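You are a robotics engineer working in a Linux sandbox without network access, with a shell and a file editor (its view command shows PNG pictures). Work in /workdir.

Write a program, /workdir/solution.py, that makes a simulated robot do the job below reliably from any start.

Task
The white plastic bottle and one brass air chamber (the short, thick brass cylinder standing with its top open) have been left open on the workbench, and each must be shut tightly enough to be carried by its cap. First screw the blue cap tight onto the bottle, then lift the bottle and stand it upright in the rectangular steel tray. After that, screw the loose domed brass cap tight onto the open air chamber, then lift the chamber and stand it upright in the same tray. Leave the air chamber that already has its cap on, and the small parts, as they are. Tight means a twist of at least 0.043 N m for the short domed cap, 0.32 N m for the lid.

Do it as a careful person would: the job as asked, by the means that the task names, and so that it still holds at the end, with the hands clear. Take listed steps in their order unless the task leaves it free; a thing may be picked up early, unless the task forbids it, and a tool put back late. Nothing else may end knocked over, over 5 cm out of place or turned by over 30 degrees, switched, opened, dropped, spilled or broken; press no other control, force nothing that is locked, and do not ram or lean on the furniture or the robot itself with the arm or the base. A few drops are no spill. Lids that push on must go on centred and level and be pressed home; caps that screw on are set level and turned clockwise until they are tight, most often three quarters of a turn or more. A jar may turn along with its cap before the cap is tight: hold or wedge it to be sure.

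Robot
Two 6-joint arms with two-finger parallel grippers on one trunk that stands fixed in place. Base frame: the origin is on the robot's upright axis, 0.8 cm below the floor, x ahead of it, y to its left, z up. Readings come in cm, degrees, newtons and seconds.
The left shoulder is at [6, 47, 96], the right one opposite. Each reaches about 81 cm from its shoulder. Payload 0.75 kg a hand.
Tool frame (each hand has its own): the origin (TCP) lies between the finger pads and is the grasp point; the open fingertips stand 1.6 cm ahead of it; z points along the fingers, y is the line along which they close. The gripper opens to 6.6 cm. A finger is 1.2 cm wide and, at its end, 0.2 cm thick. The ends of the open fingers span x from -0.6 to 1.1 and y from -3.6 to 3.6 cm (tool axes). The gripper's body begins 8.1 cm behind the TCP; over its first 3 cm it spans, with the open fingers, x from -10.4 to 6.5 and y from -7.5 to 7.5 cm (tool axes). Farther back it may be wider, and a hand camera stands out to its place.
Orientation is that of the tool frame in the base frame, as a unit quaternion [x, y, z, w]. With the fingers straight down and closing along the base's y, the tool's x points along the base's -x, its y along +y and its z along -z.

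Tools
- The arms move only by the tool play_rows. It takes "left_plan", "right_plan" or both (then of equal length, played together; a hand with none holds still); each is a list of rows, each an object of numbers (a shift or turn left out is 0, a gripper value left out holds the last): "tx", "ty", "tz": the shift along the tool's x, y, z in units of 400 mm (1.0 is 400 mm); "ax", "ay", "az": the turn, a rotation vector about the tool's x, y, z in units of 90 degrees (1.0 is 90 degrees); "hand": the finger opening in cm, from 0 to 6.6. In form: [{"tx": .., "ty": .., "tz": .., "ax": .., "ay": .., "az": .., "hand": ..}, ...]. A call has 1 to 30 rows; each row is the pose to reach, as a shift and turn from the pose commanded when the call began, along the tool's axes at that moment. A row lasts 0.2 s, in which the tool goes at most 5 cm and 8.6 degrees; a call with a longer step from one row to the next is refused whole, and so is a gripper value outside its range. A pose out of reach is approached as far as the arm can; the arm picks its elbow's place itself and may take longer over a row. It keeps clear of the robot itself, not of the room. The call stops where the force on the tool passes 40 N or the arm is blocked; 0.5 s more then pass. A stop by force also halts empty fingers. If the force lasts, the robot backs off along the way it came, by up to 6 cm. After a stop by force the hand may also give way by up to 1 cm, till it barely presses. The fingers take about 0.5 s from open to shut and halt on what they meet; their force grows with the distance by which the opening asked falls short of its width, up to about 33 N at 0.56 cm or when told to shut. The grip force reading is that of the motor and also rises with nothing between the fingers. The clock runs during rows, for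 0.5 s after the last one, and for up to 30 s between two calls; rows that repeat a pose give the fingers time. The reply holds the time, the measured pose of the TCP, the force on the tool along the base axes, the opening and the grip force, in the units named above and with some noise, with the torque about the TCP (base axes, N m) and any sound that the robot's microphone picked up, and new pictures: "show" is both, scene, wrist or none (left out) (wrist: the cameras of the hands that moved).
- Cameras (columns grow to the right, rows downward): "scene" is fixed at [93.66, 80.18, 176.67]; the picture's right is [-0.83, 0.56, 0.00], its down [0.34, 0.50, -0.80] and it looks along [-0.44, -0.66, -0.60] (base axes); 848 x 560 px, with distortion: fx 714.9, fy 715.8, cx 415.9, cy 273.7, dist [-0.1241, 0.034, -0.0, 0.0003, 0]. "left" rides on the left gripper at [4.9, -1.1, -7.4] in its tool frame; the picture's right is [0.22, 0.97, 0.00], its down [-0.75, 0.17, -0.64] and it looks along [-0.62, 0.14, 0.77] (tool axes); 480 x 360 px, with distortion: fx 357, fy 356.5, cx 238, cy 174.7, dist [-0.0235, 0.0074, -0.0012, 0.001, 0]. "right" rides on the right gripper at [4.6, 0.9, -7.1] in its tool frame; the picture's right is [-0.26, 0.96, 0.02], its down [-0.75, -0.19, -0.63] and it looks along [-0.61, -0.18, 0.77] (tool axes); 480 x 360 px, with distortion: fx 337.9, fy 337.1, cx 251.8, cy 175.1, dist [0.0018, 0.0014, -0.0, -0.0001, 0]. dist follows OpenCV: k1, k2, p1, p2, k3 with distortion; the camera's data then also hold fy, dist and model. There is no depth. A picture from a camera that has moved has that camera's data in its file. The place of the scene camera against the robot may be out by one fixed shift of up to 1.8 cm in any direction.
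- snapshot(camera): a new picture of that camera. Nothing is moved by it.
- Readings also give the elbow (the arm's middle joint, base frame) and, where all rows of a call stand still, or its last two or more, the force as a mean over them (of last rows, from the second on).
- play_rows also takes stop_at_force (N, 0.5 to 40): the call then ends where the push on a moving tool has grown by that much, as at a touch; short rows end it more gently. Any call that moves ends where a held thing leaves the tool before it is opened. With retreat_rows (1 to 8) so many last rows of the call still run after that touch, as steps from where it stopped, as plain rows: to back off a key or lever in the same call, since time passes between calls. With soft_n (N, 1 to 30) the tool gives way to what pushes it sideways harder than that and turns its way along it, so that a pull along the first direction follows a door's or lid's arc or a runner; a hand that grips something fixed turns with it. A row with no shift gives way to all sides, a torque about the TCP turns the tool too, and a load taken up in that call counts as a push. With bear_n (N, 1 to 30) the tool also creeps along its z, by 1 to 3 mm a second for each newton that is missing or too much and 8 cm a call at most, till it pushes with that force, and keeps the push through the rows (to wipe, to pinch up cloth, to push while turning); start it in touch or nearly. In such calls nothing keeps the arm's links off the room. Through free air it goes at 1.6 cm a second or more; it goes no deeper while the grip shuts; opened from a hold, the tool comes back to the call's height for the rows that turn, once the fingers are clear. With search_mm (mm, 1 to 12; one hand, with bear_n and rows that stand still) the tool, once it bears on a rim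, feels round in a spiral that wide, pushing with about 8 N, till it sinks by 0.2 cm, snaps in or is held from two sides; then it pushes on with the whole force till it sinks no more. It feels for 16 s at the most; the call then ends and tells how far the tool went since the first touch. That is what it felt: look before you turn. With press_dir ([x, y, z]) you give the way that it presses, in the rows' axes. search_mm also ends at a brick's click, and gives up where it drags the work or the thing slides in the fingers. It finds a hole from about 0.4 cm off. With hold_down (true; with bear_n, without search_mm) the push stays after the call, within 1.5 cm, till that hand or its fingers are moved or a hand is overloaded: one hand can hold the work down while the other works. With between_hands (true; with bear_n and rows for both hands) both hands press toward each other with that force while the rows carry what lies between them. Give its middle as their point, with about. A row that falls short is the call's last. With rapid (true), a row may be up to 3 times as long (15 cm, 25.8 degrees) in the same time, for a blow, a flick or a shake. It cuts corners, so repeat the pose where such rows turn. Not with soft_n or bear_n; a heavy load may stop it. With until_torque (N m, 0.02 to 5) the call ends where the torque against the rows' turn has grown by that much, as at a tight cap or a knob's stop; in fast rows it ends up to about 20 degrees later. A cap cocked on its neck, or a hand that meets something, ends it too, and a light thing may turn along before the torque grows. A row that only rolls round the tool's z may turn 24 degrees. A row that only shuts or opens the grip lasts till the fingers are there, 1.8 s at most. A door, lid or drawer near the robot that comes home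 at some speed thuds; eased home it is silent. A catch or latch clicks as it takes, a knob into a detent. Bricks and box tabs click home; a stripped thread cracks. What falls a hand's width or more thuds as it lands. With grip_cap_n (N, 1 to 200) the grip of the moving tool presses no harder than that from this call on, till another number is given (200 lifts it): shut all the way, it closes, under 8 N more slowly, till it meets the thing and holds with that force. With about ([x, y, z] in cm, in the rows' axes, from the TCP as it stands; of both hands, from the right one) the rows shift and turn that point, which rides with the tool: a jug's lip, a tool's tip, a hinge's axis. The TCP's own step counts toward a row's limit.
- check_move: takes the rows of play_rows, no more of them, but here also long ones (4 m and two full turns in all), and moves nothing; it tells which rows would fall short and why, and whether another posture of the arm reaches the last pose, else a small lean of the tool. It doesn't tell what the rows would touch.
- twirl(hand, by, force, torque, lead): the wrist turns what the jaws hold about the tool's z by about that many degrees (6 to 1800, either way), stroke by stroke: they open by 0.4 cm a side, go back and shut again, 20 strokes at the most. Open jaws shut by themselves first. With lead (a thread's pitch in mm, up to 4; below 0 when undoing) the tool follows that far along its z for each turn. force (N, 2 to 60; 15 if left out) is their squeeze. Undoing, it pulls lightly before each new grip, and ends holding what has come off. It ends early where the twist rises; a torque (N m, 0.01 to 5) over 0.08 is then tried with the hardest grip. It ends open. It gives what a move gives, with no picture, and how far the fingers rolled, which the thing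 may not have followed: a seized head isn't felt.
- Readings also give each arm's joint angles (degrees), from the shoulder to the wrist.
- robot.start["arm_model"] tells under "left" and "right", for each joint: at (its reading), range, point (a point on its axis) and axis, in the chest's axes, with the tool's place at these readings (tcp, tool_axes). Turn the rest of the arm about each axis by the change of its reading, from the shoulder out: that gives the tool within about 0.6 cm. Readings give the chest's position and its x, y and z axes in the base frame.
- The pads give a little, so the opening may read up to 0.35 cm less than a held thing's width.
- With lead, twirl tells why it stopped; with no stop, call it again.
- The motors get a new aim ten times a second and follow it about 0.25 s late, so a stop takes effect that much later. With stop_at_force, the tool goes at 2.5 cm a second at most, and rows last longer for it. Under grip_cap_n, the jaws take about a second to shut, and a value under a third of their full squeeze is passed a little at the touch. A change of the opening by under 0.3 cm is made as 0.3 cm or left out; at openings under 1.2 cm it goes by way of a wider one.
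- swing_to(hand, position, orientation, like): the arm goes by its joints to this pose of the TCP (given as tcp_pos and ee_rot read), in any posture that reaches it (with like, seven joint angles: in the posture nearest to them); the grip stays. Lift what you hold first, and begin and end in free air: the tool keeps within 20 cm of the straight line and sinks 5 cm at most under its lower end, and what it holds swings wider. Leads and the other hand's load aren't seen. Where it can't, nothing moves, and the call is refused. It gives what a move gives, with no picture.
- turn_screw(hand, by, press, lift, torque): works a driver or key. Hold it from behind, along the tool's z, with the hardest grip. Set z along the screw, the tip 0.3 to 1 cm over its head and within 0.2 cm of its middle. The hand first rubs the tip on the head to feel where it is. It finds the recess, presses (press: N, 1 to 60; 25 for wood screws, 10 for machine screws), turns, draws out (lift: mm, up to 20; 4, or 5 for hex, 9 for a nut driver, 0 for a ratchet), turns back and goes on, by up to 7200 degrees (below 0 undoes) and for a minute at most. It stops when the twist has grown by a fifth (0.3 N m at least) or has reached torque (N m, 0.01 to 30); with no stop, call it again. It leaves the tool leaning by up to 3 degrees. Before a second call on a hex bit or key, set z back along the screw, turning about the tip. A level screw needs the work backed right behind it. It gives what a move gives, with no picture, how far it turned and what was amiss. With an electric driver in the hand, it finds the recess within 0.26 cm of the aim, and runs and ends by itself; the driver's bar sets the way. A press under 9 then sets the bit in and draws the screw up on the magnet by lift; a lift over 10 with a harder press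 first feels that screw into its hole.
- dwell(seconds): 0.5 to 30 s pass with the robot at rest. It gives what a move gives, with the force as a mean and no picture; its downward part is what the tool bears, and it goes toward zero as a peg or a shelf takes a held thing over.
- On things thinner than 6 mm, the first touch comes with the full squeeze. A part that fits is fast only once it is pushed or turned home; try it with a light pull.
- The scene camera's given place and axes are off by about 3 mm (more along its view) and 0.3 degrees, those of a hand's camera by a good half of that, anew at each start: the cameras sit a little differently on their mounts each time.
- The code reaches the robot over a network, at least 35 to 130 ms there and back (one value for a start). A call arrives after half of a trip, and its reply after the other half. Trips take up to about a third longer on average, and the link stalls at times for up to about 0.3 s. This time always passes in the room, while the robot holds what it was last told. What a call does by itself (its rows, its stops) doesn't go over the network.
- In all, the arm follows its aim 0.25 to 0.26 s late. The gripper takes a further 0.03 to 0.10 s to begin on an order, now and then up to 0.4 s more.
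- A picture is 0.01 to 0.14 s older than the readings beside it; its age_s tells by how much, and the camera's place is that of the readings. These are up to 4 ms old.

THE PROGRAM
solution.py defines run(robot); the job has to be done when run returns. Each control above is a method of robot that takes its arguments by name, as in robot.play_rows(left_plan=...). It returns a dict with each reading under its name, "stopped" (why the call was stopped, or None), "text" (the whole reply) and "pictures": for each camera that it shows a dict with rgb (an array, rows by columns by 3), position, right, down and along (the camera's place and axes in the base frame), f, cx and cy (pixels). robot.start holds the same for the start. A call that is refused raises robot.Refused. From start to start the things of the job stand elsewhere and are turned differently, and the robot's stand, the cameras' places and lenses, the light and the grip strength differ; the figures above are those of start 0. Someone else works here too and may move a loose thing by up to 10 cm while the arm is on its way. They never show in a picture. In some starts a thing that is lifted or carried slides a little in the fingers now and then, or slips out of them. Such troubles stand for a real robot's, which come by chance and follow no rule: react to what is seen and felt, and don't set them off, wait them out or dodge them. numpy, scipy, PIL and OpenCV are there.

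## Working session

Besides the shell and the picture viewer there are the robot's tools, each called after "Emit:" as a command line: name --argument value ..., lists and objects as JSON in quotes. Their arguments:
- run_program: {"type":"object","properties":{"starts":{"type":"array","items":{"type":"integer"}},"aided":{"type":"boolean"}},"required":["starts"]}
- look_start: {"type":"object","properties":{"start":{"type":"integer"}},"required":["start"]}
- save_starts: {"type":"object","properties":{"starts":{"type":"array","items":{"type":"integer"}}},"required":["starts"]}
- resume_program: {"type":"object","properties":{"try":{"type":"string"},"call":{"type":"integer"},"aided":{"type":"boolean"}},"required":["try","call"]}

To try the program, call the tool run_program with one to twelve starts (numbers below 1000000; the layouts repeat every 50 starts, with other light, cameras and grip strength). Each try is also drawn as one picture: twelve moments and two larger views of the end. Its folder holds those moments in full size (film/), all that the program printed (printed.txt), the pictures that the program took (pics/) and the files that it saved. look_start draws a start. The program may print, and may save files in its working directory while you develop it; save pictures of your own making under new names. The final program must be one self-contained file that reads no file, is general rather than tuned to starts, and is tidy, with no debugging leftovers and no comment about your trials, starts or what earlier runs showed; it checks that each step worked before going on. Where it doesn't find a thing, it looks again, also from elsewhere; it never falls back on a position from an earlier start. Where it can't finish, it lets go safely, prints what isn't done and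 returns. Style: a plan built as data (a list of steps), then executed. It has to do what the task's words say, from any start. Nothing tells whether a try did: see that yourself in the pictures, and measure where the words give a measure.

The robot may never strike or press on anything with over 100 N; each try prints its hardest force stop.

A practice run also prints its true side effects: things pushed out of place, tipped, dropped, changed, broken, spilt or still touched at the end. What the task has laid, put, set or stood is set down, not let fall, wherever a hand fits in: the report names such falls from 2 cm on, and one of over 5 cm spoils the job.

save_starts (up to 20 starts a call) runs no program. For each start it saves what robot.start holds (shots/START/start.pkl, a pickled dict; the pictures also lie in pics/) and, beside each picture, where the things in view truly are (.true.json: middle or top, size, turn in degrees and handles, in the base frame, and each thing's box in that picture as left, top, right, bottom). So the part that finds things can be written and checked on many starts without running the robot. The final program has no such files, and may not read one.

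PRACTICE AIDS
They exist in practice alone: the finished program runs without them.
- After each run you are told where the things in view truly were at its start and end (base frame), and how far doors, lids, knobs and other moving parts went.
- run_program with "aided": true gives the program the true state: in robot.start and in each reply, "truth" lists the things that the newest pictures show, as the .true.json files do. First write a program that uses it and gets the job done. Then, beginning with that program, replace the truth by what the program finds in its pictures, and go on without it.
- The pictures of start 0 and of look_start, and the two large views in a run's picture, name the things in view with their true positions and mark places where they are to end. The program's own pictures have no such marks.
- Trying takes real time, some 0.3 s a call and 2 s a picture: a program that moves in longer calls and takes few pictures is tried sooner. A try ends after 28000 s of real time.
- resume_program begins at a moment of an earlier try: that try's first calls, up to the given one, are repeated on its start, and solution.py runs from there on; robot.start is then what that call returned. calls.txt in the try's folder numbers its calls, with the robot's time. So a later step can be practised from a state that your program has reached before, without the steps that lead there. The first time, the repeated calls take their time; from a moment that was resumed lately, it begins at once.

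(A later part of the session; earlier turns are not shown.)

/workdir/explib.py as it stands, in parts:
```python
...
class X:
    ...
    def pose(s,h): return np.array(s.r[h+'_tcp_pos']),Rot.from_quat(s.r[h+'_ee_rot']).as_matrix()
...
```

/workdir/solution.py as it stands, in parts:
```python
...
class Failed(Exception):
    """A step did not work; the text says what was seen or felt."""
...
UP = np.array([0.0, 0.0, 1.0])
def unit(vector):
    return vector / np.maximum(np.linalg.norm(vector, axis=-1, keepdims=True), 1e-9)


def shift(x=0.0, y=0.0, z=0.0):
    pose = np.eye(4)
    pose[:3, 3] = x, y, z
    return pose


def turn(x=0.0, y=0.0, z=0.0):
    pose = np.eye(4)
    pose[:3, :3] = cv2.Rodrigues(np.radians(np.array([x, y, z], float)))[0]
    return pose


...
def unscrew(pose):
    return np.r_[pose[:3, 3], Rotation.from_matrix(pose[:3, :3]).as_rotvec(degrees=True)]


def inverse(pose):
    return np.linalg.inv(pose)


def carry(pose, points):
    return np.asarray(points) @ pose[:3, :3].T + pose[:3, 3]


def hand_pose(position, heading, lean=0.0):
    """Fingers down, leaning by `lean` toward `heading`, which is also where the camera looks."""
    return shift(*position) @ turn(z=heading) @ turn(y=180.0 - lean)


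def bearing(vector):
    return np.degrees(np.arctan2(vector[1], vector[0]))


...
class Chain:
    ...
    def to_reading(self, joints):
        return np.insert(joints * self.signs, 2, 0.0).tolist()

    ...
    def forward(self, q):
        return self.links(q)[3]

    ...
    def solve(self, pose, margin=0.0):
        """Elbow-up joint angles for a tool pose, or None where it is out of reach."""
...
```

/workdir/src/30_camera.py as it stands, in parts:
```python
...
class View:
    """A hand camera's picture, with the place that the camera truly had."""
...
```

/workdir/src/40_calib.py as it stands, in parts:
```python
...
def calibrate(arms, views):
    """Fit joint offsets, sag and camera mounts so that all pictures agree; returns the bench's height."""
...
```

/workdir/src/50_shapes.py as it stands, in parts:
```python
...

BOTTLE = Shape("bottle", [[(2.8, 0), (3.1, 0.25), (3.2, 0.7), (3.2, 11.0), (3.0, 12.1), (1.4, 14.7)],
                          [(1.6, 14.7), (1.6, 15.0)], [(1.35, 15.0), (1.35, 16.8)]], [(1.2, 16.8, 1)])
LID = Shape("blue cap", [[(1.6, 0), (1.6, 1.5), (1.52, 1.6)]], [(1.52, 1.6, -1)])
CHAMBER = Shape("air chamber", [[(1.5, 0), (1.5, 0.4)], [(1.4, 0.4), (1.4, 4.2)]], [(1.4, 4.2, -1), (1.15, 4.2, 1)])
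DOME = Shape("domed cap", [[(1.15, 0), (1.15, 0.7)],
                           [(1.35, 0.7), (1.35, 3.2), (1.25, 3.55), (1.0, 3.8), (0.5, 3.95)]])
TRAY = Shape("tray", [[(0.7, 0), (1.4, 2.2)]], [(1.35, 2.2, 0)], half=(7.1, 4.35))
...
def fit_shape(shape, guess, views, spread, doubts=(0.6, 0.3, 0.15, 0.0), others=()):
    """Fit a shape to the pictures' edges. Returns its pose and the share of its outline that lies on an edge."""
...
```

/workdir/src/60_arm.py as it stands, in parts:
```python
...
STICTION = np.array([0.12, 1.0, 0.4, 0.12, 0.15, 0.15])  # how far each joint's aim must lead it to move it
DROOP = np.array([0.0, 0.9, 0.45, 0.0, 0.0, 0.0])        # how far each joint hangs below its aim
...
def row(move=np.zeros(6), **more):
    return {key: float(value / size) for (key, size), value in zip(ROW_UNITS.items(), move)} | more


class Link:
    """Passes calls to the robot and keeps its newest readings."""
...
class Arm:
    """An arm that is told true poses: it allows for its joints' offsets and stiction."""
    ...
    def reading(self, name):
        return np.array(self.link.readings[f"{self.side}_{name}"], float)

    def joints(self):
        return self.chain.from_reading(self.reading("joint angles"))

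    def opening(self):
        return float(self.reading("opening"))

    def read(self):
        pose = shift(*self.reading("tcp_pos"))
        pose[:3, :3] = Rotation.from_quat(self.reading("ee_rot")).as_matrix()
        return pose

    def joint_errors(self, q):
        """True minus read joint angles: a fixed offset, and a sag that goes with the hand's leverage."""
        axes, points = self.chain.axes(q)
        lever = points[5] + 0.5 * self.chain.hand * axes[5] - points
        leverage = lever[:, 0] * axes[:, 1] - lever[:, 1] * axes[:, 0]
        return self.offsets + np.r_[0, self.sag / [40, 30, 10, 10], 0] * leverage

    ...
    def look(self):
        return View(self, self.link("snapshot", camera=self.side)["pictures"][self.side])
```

View /workdir/v/a.png

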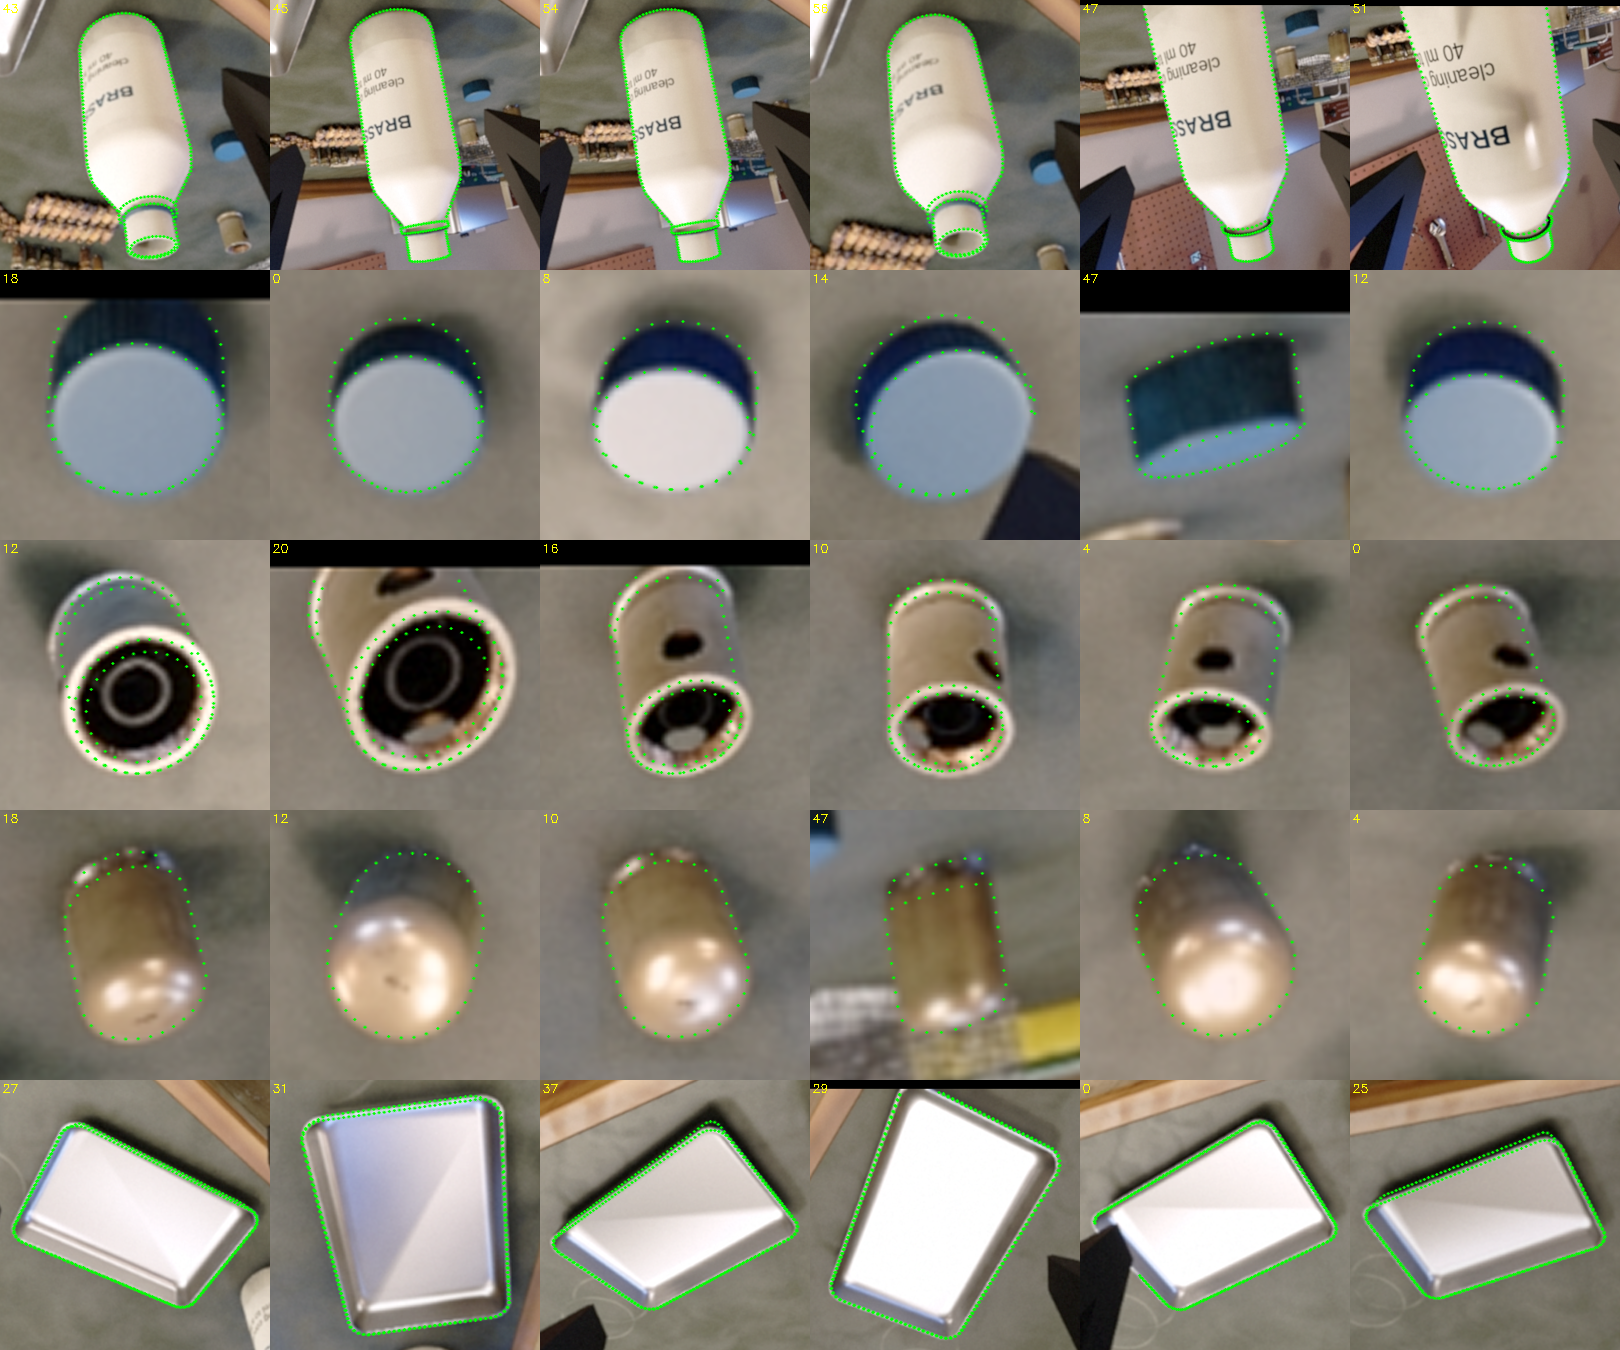

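```bash
cd /workdir; python3 - <<'E'
s=open('src/50_shapes.py').read()
s=s.replace('[[(1.5, 0), (1.5, 0.4)], [(1.4, 0.4), (1.4, 4.2)]], [(1.4, 4.2, -1), (1.15, 4.2, 1)]','[[(1.58, 0), (1.58, 0.3)], [(1.5, 0.4), (1.5, 4.2)]], [(1.5, 4.2, -1), (1.25, 4.2, 1)]')
s=s.replace("(1.4, 14.7)],","(1.4, 14.6)],").replace("[(1.6, 14.7), (1.6, 15.0)], [(1.35, 15.0),","[(1.6, 14.9), (1.6, 15.15)], [(1.35, 15.15),")
open('src/50_shapes.py','w').write(s)
s=open('src/60_arm.py').read().rstrip()+'''

    def aim(self, pose):
        """The joint readings that put the tool truly at this pose."""
        q = self.chain.solve(pose)
        if q is None:
            raise Failed(f"the {self.side} hand cannot reach {pose[:3, 3].round(1)}")
        return q - self.joint_errors(q)

    def lead(self, step):
        """The extra aim that carries joints across their stiction when they are to make this step."""
        before, self.slack = self.slack, np.where(np.abs(step) > 0.03, np.sign(step) * STICTION, self.slack)
        return self.slack - before

    def play(self, rows, **options):
        return self.link("play_rows", **{f"{self.side}_plan": rows}, **options)

    def swing(self, pose):
        """Go by the joints, in free air."""
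        q = self.aim(pose)
        self.lead(q - self.joints())
        goal = self.chain.forward(q + self.slack - DROOP)
        reply = self.link("swing_to", hand=self.side, position=goal[:3, 3].tolist(), like=self.chain.to_reading(q),
                          orientation=Rotation.from_matrix(goal[:3, :3]).as_quat().tolist())
        if reply["stopped"]:
            raise Failed(f"the {self.side} arm was stopped: {reply['stopped']}")

    def follow(self, steps, **options):
        """Play one row for each step of the joints."""
        for first in range(0, len(steps), 30):
            q = self.joints() + self.slack - DROOP
            origin, rows = inverse(self.chain.forward(q)), []
            for step in steps[first:first + 30]:
                q = q + step + self.lead(step)
                rows.append(row(unscrew(origin @ self.chain.forward(q))))
            if stopped := self.play(rows, **options)["stopped"]:
                raise Failed(f"the {self.side} arm was stopped: {stopped}")

    def glide(self, pose, stride=2.5, **options):
        """Go straight to a pose, `stride` cm a row at most, with a soft start and end."""
        here = self.tool()
        start, end = self.aim(here), self.aim(pose)
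        travel = pose[:3, 3] - here[:3, 3]
        count = int(1.3 * max(np.linalg.norm(travel) / stride, np.abs(end - start)[[0, 3, 5]].sum() / 7,
                              np.linalg.norm(unscrew(inverse(here) @ pose)[3:]) / 4.5)) + 1
        path = [start]
        for time in np.arange(1, count + 1) / count:
            share = time - 0.05 * np.sin(2 * np.pi * time)
            q = start + share * (end - start)
            straight = self.chain.forward(q + self.joint_errors(q))
            straight[:3, 3] = here[:3, 3] + share * travel
            clear_of_singularity = start[4] * end[4] > 0 and min(abs(start[4]), abs(end[4])) > 25
            path.append(self.aim(straight) if clear_of_singularity and self.chain.solve(straight) is not None else q)
        self.follow(np.diff(path, axis=0), **options)

    def settle(self, pose, near=(0.1, 0.1, 0.1), level=1.0, tries=10):
        """Nudge the tool until it is within `near` (tool axes) and `level` of a pose, sparing the sticky shoulder."""
        weights = 1 / np.r_[near, level, level, 3 * level]
        for _ in range(tries):
            tool = self.tool()
            miss = unscrew(inverse(tool) @ pose) * weights
            if np.abs(miss).max() < 1:
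                return
            axes, points = self.chain.axes(self.joints() + self.offsets)
            slopes = (np.c_[np.radians(np.cross(axes, tool[:3, 3] - points)) @ tool[:3, :3], axes @ tool[:3, :3]]
                      * weights).T
            for stiffness in (1e3, 0.5):
                step = np.linalg.solve(slopes.T @ slopes + np.diag([0.2, stiffness, 0.2, 0.2, 0.2, 0.1]) ** 2,
                                       slopes.T @ miss)
                if np.abs(slopes @ step - miss).max() < 0.7:
                    break
            self.follow([0.8 * step])

    def set_opening(self, width, **options):
        self.play([row(hand=width)] * 2, **options)


'''
open('src/60_arm.py','w').write(s)
E
cat > dev.py <<'E'
import pickle
np.set_printoptions(precision=2,suppress=True,linewidth=200)
NM={'bottle of cleaning concentrate':BOTTLE,'lid':LID,'air chamber':CHAMBER,'short domed cap':DOME,'steel parts tray':TRAY}
class Log:
    def __init__(s,robot):
        s._r=robot;s.start=robot.start;s.Refused=robot.Refused;s.log=[('start',{},robot.start)];s.T={};s.up(robot.start)
    def up(s,r):
        for t in r.get('truth') or []:
            if t['name'] in NM: s.T[NM[t['name']]]=t
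    def __getattr__(s,n):
        def f(**k):
            r=getattr(s._r,n)(**k);s.up(r)
            s.log.append((n,k,dict(r,pictures={h:dict(p,rgb=cv2.imencode('.png',p['rgb'])[1].tobytes()) for h,p in (r.get('pictures') or {}).items()})));return r
        return f
    def say(s,tag,arm,*shapes,goal=None):
        r=arm.link.readings;known=('time_s','left_','right_','chest','left joints','right joints','taken')
        print(len(s.log)-1,tag,'tcp',arm.tool()[:3,3],'z',np.degrees(arm.tool()[:2,2]),'roll %.0f'%arm.joints()[5],'op',arm.opening(),arm.reading('grasp_force'),'F',arm.reading('contact_force'),'Mz',arm.reading('moment')[2],
              *(['err',unscrew(inverse(goal)@arm.tool())] if goal is not None else []),*[l for l in r['text'].split('\n') if not l.startswith(known)])
        if shapes: print('      ',*['%s %s yaw %s tilt %s;'%(h.name,s.T[h]['centre'],s.T[h]['yaw'],s.T[h]['tilt']) for h in shapes],*[{k:v for k,v in s.T[h].items() if k not in('name','centre','yaw','tilt','size','foot_top_z')} or '' for h in shapes])
SURVEY=[(20,32,28,0,0),(18,14,28,-5,0),(30,30,25,-60,0),(36,14,24,35,0),(44,33,24,-115,0),(30,22,28,-20,25),(26,10,24,5,20),(42,22,23,-25,10)]
def setup(robot):
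    link=Link(robot);L,R=Arm(link,'left'),Arm(link,'right');V=[View(a,robot.start['pictures'][a.side]) for a in(L,R)]
    z0=min(L.tool()[2,3],R.tool()[2,3])-27.4
    for a,sg in((L,1),(R,-1)): a.swing(hand_pose((22,42*sg,z0+28),0))
    for a,sg in((L,1),(R,-1)):
        for x,y,z,hd,lean in SURVEY:
            a.swing(hand_pose((x,y*sg,z0+z),hd*sg,lean));link('dwell',seconds=.5);V.append(a.look())
        a.swing(hand_pose((22,42*sg,z0+28),0))
    z=calibrate([L,R],V);P={}
    for sh,t in robot.T.items():
        P[sh],s=fit_shape(sh,shift(*t['centre'][:2],z)@turn(z=t['yaw']*(sh is TRAY)),V,[2,2,.3,0,0,10*(sh is TRAY)])
    pickle.dump((z,{h.name:p for h,p in P.items()},[(a.offsets,a.sag,a.mount_error,a.mount) for a in(L,R)],robot.start['arm_model']),open('state.pkl','wb'))
    return link,L,R,z,P
def run(robot):
    robot=Log(robot)
    try: main(robot)
    finally: pickle.dump(robot.log,open('log.pkl','wb'))
E
cat > e4.py <<'E'
def main(robot):
    link,L,R,z,P=setup(robot);say=robot.say
    def side(p,back=0,up=0,lean=85):
        d=unit((p-R.chain.shoulder)*[1,1,0]);return hand_pose(p+UP*(10.3+up)-back*d,bearing(d),lean)
    B=P[BOTTLE][:3,3]
    R.swing(side(B,12,14,20));R.swing(side(B,10,6,60));R.swing(side(B,7,1));R.settle(side(B,7,.5),(.3,.1,.3));say('pre',R,BOTTLE,goal=side(B,7,.5))
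    v=R.look();p,s=fit_shape(BOTTLE,P[BOTTLE],[v],[.5,.5,.3,.5,.5,0]);print('bottle',unscrew(inverse(P[BOTTLE])@p),s)
    B=carry(p,10*UP)-10*UP;B[2]=z
    R.glide(side(B,3.5,.3),1);R.settle(side(B,3.5,.3),(.3,.05,.3));say('pre2',R,BOTTLE,goal=side(B,3.5,.3));R.look()
    R.glide(side(B),.6);say('in',R,BOTTLE,goal=side(B));R.look();say('in',R,BOTTLE)
    R.set_opening(0);R.look();say('grip',R,BOTTLE,goal=side(B))
    W=np.array([33,26,z]);W=P[LID][:3,3]+[-4,0,0];W[2]=z
    Lp=P[LID][:3,3];hd=bearing(Lp-L.chain.shoulder)
    L.swing(hand_pose(Lp+UP*22,hd)@shift(x=3));L.glide(hand_pose(Lp+UP*6,hd)@shift(x=1.5));v=L.look()
    p,s=fit_shape(LID,P[LID],[v],[.5,.5,.2,.3,.3,0]);print('lid',unscrew(inverse(P[LID])@p),s);Lp=p[:3,3]
    g=hand_pose(Lp+UP*1.95,hd)
    L.glide(shift(z=1)@g,1);L.settle(shift(z=1)@g,(.15,.15,.3));L.glide(g,.5);L.settle(g);say('at lid',L,LID,goal=g);v=L.look()
    p,s=fit_shape(LID,p,[v],[.5,.5,.2,.3,.3,0]);print('lid in tool',unscrew(inverse(v.tool)@p@turn(z=hd)@turn(y=180)),s)
    L.set_opening(0);v=L.look();say('grip',L,LID)
    p,s=fit_shape(LID,p,[v],[.5,.5,.2,.3,.3,0]);print('lid in tool',unscrew(inverse(v.tool)@p@turn(z=hd)@turn(y=180)),s);held=inverse(v.tool)@p
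    L.glide(shift(z=8)@g);v=L.look();say('up',L,LID)
    p,s=fit_shape(LID,v.tool@held,[v],[.5,.5,.2,2,2,0]);print('lid in tool',unscrew(inverse(v.tool)@p@turn(z=hd)@turn(y=180)),s);held=inverse(v.tool)@p
    L.glide(hand_pose((30,28,z+26),-40))
    R.glide(side(B,0,1.5),.7);say('lift',R,BOTTLE,goal=side(B,0,1.5));R.settle(side(B,0,1.5),(.4,.5,.5),2);R.look();say('lift',R,BOTTLE,goal=side(B,0,1.5))
    R.glide(side(W,0,1.5),1.5);R.look();say('carry',R,BOTTLE,goal=side(W,0,1.5))
    R.glide(side(W,0,-.3),.4);R.look();say('down',R,BOTTLE,goal=side(W))
    R.play([row()]*4,bear_n=5,press_dir=[1,0,0]);R.look();say('bear',R,BOTTLE,goal=side(W))
    hd=bearing(W-L.chain.shoulder);p=shift(*W)
    for dx,up in((5,22),(0,24),(0,21)):
        g=hand_pose(W+UP*up,hd)@shift(x=dx);L.glide(g);v=L.look()
        p,s=fit_shape(BOTTLE,p,[v],[.5,.5,.2,2,2,0],others=[(LID,v.tool@held)]);print('mouth',carry(p,16.8*UP),np.degrees(p[:2,2]),s)
    M=carry(p,16.8*UP);g=hand_pose(M+UP*.4,hd)@shift(*-held[:3,3])
    L.glide(g,.7);L.settle(g,(.06,.06,.2));L.look();link('snapshot',camera='scene');say('over',L,LID,BOTTLE,goal=g)
    L.play([row()]*5,bear_n=5);L.look();say('bear',L,LID,BOTTLE,goal=g)
    for i in range(5):
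        L.play([row([0,0,0,0,0,10*k]) for k in(1,2,3)],bear_n=5,until_torque=.4);L.look();say('turn',L,LID,BOTTLE)
    link('twirl',hand='left',by=720,force=20,torque=.45,lead=3);say('twirl',L);L.look();say('twirl',L,LID,BOTTLE);link('snapshot',camera='scene')
E
cat src/*.py dev.py e4.py > solution.py
```

```text
(no output)
```

Emit:
run_program --starts '[3]' --aided true

```text
start 3: the program ran to its end; ended at 165 s after 115 calls; force stops 0; side effects: concentrate is still touched; picture: runs/007_start3/film.png
truly, at the start (base frame, cm): bottle of cleaning concentrate middle [36.8, -3.6, 96.1], turned 26.0 degrees; parts tray top [40.5, -18.9, 88.1], turned 108.0 degrees; air chamber middle [47.8, 27.3, 89.8], turned -85.0 degrees; lid middle [38.5, 13.2, 88.5], turned -85.0 degrees; steel parts tray middle [40.5, -18.9, 88.8], turned 108.0 degrees; short domed cap middle [40.3, 28.4, 89.6], turned -85.0 degrees; threaded pipe nipple middle [55.3, 14.4, 88.3], turned -72.0 degrees; threaded pipe nipple middle [55.9, 13.2, 88.3], turned -72.0 degrees; threaded pipe nipple middle [56.6, 12.1, 88.3], turned -72.0 degrees; threaded pipe nipple middle [57.0, 10.8, 88.3], turned -76.0 degrees; threaded pipe nipple middle [57.2, 9.5, 88.3], turned -76.0 degrees; threaded pipe nipple middle [57.9, 8.3, 88.3], turned -75.0 degrees; threaded pipe nipple middle [58.2, 7.0, 88.3], turned -75.0 degrees; threaded pipe nipple middle [58.5, 5.8, 88.3], turned -75.0 degrees; threaded pipe nipple middle [59.3, 16.4, 88.3], turned -68.0 degrees; threaded pipe nipple middle [59.3, 4.7, 88.3], turned -75.0 degrees
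truly, at the end (base frame, cm): bottle of cleaning concentrate middle [34.6, 13.8, 96.1], turned 36.0 degrees; parts tray top [40.5, -18.9, 88.1], turned 108.0 degrees; air chamber middle [47.8, 27.3, 89.8], turned -85.0 degrees; lid middle [34.6, 13.8, 104.2], turned 120.0 degrees; short domed cap middle [40.3, 28.4, 89.6], turned -85.0 degrees; threaded pipe nipple middle [55.3, 14.4, 88.3], turned -72.0 degrees; threaded pipe nipple middle [55.9, 13.2, 88.3], turned -72.0 degrees; threaded pipe nipple middle [56.6, 12.1, 88.3], turned -72.0 degrees; threaded pipe nipple middle [57.0, 10.8, 88.3], turned -76.0 degrees; threaded pipe nipple middle [57.2, 9.5, 88.3], turned -76.0 degrees; threaded pipe nipple middle [57.9, 8.3, 88.3], turned -75.0 degrees; threaded pipe nipple middle [58.2, 7.0, 88.3], turned -75.0 degrees; threaded pipe nipple middle [59.3, 16.4, 88.3], turned -68.0 degrees; threaded pipe nipple middle [58.5, 5.8, 88.3], turned -75.0 degrees; threaded pipe nipple middle [60.2, 15.1, 88.3], turned -76.0 degrees; threaded pipe nipple middle [60.7, 13.9, 88.3], turned -76.0 degrees
truly, parts that move: parts scale tare button slides from 0 (shut) to 2 (open) mm: -0 at the start, -0 to -0 on the way, -0 at the end; cleaner timer turns from 0 (shut) to 270 (open) degrees: 0 at the start, 0 to 0 on the way, 0 at the end; vent button slides from 0 (shut) to 4 (open) mm: -0 at the start, -0 to -0 on the way, -0 at the end; clamp ram slides from 0 (shut) to 32 (open) mm: 0 at the start, 0 to 0 on the way, 0 at the end; clamp lever turns from 0 (shut) to 90 (open) degrees: 0 at the start, 0 to 0 on the way, 0 at the end; sealing pad slides from 0 (shut) to 13 (open) mm: -0 at the start, -0 to -0 on the way, -0 at the end
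89 down tcp [33.99 13.6  97.89] z [23.62 52.01] roll -1 op 5.98 32.6 F [2.2 3.5 5.5] Mz 0.0 err [-0.06  0.2   0.14 -0.54 -0.58  0.2 ]
       bottle [34.5, 13.8, 96.1] yaw 36.0 tilt 1; 
91 bear tcp [33.99 13.63 97.88] z [23.62 52.07] roll -1 op 5.98 32.7 F [1.3 4.3 7.7] Mz -0.05 err [-0.05  0.21  0.16 -0.56 -1.3   0.13]
       bottle [34.5, 13.8, 96.1] yaw 36.0 tilt 1; 
mouth [ 33.99  14.18 104.67] [-0.09  0.07] 0.7835051546391752
mouth [ 34.27  13.96 104.24] [ 1.2  -0.57] 0.813953488372093
mouth [ 34.25  14.   104.36] [ 0.94 -0.2 ] 0.7630331753554502
100 over tcp [ 34.22  14.04 106.65] z [-0.02  0.24] roll 1 op 3.03 32.8 F [ 15.2 -18.    9.5] Mz 0.0 err [ 0.05 -0.    0.01 -0.14  0.19  0.01]
       blue cap [34.5, 13.8, 105.7] yaw -89.0 tilt 0; bottle [34.6, 13.8, 96.1] yaw 36.0 tilt 1;  
102 bear tcp [ 34.22  14.03 105.26] z [-0.01  0.25] roll 1 op 3.03 33.6 F [ 15.2 -18.    9.6] Mz -0.02 err [ 0.04 -0.01  1.4  -0.16  0.2   0.14]
       blue cap [34.5, 13.8, 104.3] yaw -89.0 tilt 0; bottle [34.5, 13.8, 96.1] yaw 36.0 tilt 0;  
104 turn tcp [ 34.11  14.06 105.18] z [ 0.62 -0.78] roll 31 op 3.03 32.7 F [ 13.2 -13.2  14.3] Mz 0.03
       blue cap [34.5, 13.8, 104.3] yaw -119.0 tilt 1; bottle [34.5, 13.9, 96.1] yaw 36.0 tilt 0;  
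106 turn tcp [ 34.02  14.08 105.2 ] z [ 0.57 -1.02] roll 61 op 3.03 33.3 F [ 10.9 -12.   12.3] Mz 0.01
       blue cap [34.4, 13.8, 104.3] yaw -149.0 tilt 1; bottle [34.5, 13.9, 96.1] yaw 36.0 tilt 0;  
108 turn tcp [ 34.01  14.09 105.16] z [ 0.79 -1.15] roll 91 op 3.06 33.5 F [ 12.1 -12.   17.1] Mz -0.03
       blue cap [34.4, 13.8, 104.2] yaw -179.0 tilt 1; bottle [34.5, 13.9, 96.1] yaw 36.0 tilt 1;  
110 turn tcp [ 34.06  14.13 105.07] z [ 1.01 -1.07] roll 121 op 3.06 33.3 F [ 10.3 -11.4  15.4] Mz 0.0
       blue cap [34.5, 13.8, 104.2] yaw 151.0 tilt 0; bottle [34.5, 13.8, 96.1] yaw 36.0 tilt 0;  
112 turn tcp [ 34.09  14.09 105.05] z [ 1.21 -1.2 ] roll 151 op 3.06 32.9 F [ 7.9 -8.  11.6] Mz 0.04
       blue cap [34.5, 13.8, 104.2] yaw 121.0 tilt 1; bottle [34.6, 13.8, 96.1] yaw 36.0 tilt 0;  
113 twirl tcp [ 33.67  14.28 110.02] z [ 1.49 -0.29] roll 175 op 6.56 0.1 F [ -9.1  10.3 -11.4] Mz 0.04 stopped: the force on the tool changed by as much as was asked; the commanded pose is now the measured one fingers rolled: 1.0 strokes: 1
114 twirl tcp [ 33.67  14.28 110.02] z [ 1.49 -0.29] roll 175 op 6.56 0.1 F [ -9.1  10.3 -11.4] Mz 0.04
       blue cap [34.6, 13.8, 104.2] yaw 120.0 tilt 0; bottle [34.6, 13.8, 96.1] yaw 36.0 tilt 0;
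```

```bash
cd /workdir && ls && wc -l src/*.py dev.py e4.py
```

```text
dev.py
e1.py
e2.py
e3.py
e4.py
explib.py
o1
offl.py
pics
runs
shots
solution.py
src
start0
t_cal.py
t_cal2.py
t_finger.py
t_fit.py
t_servo.py
t_sift.py
t_sl.py
tool_kin.py
tool_mont.py
tool_pnp.py
tool_truth.py
v
   17 src/10_head.py
  120 src/20_geometry.py
   92 src/30_camera.py
  110 src/40_calib.py
   96 src/50_shapes.py
  141 src/60_arm.py
   37 dev.py
   37 e4.py
  650 total
```

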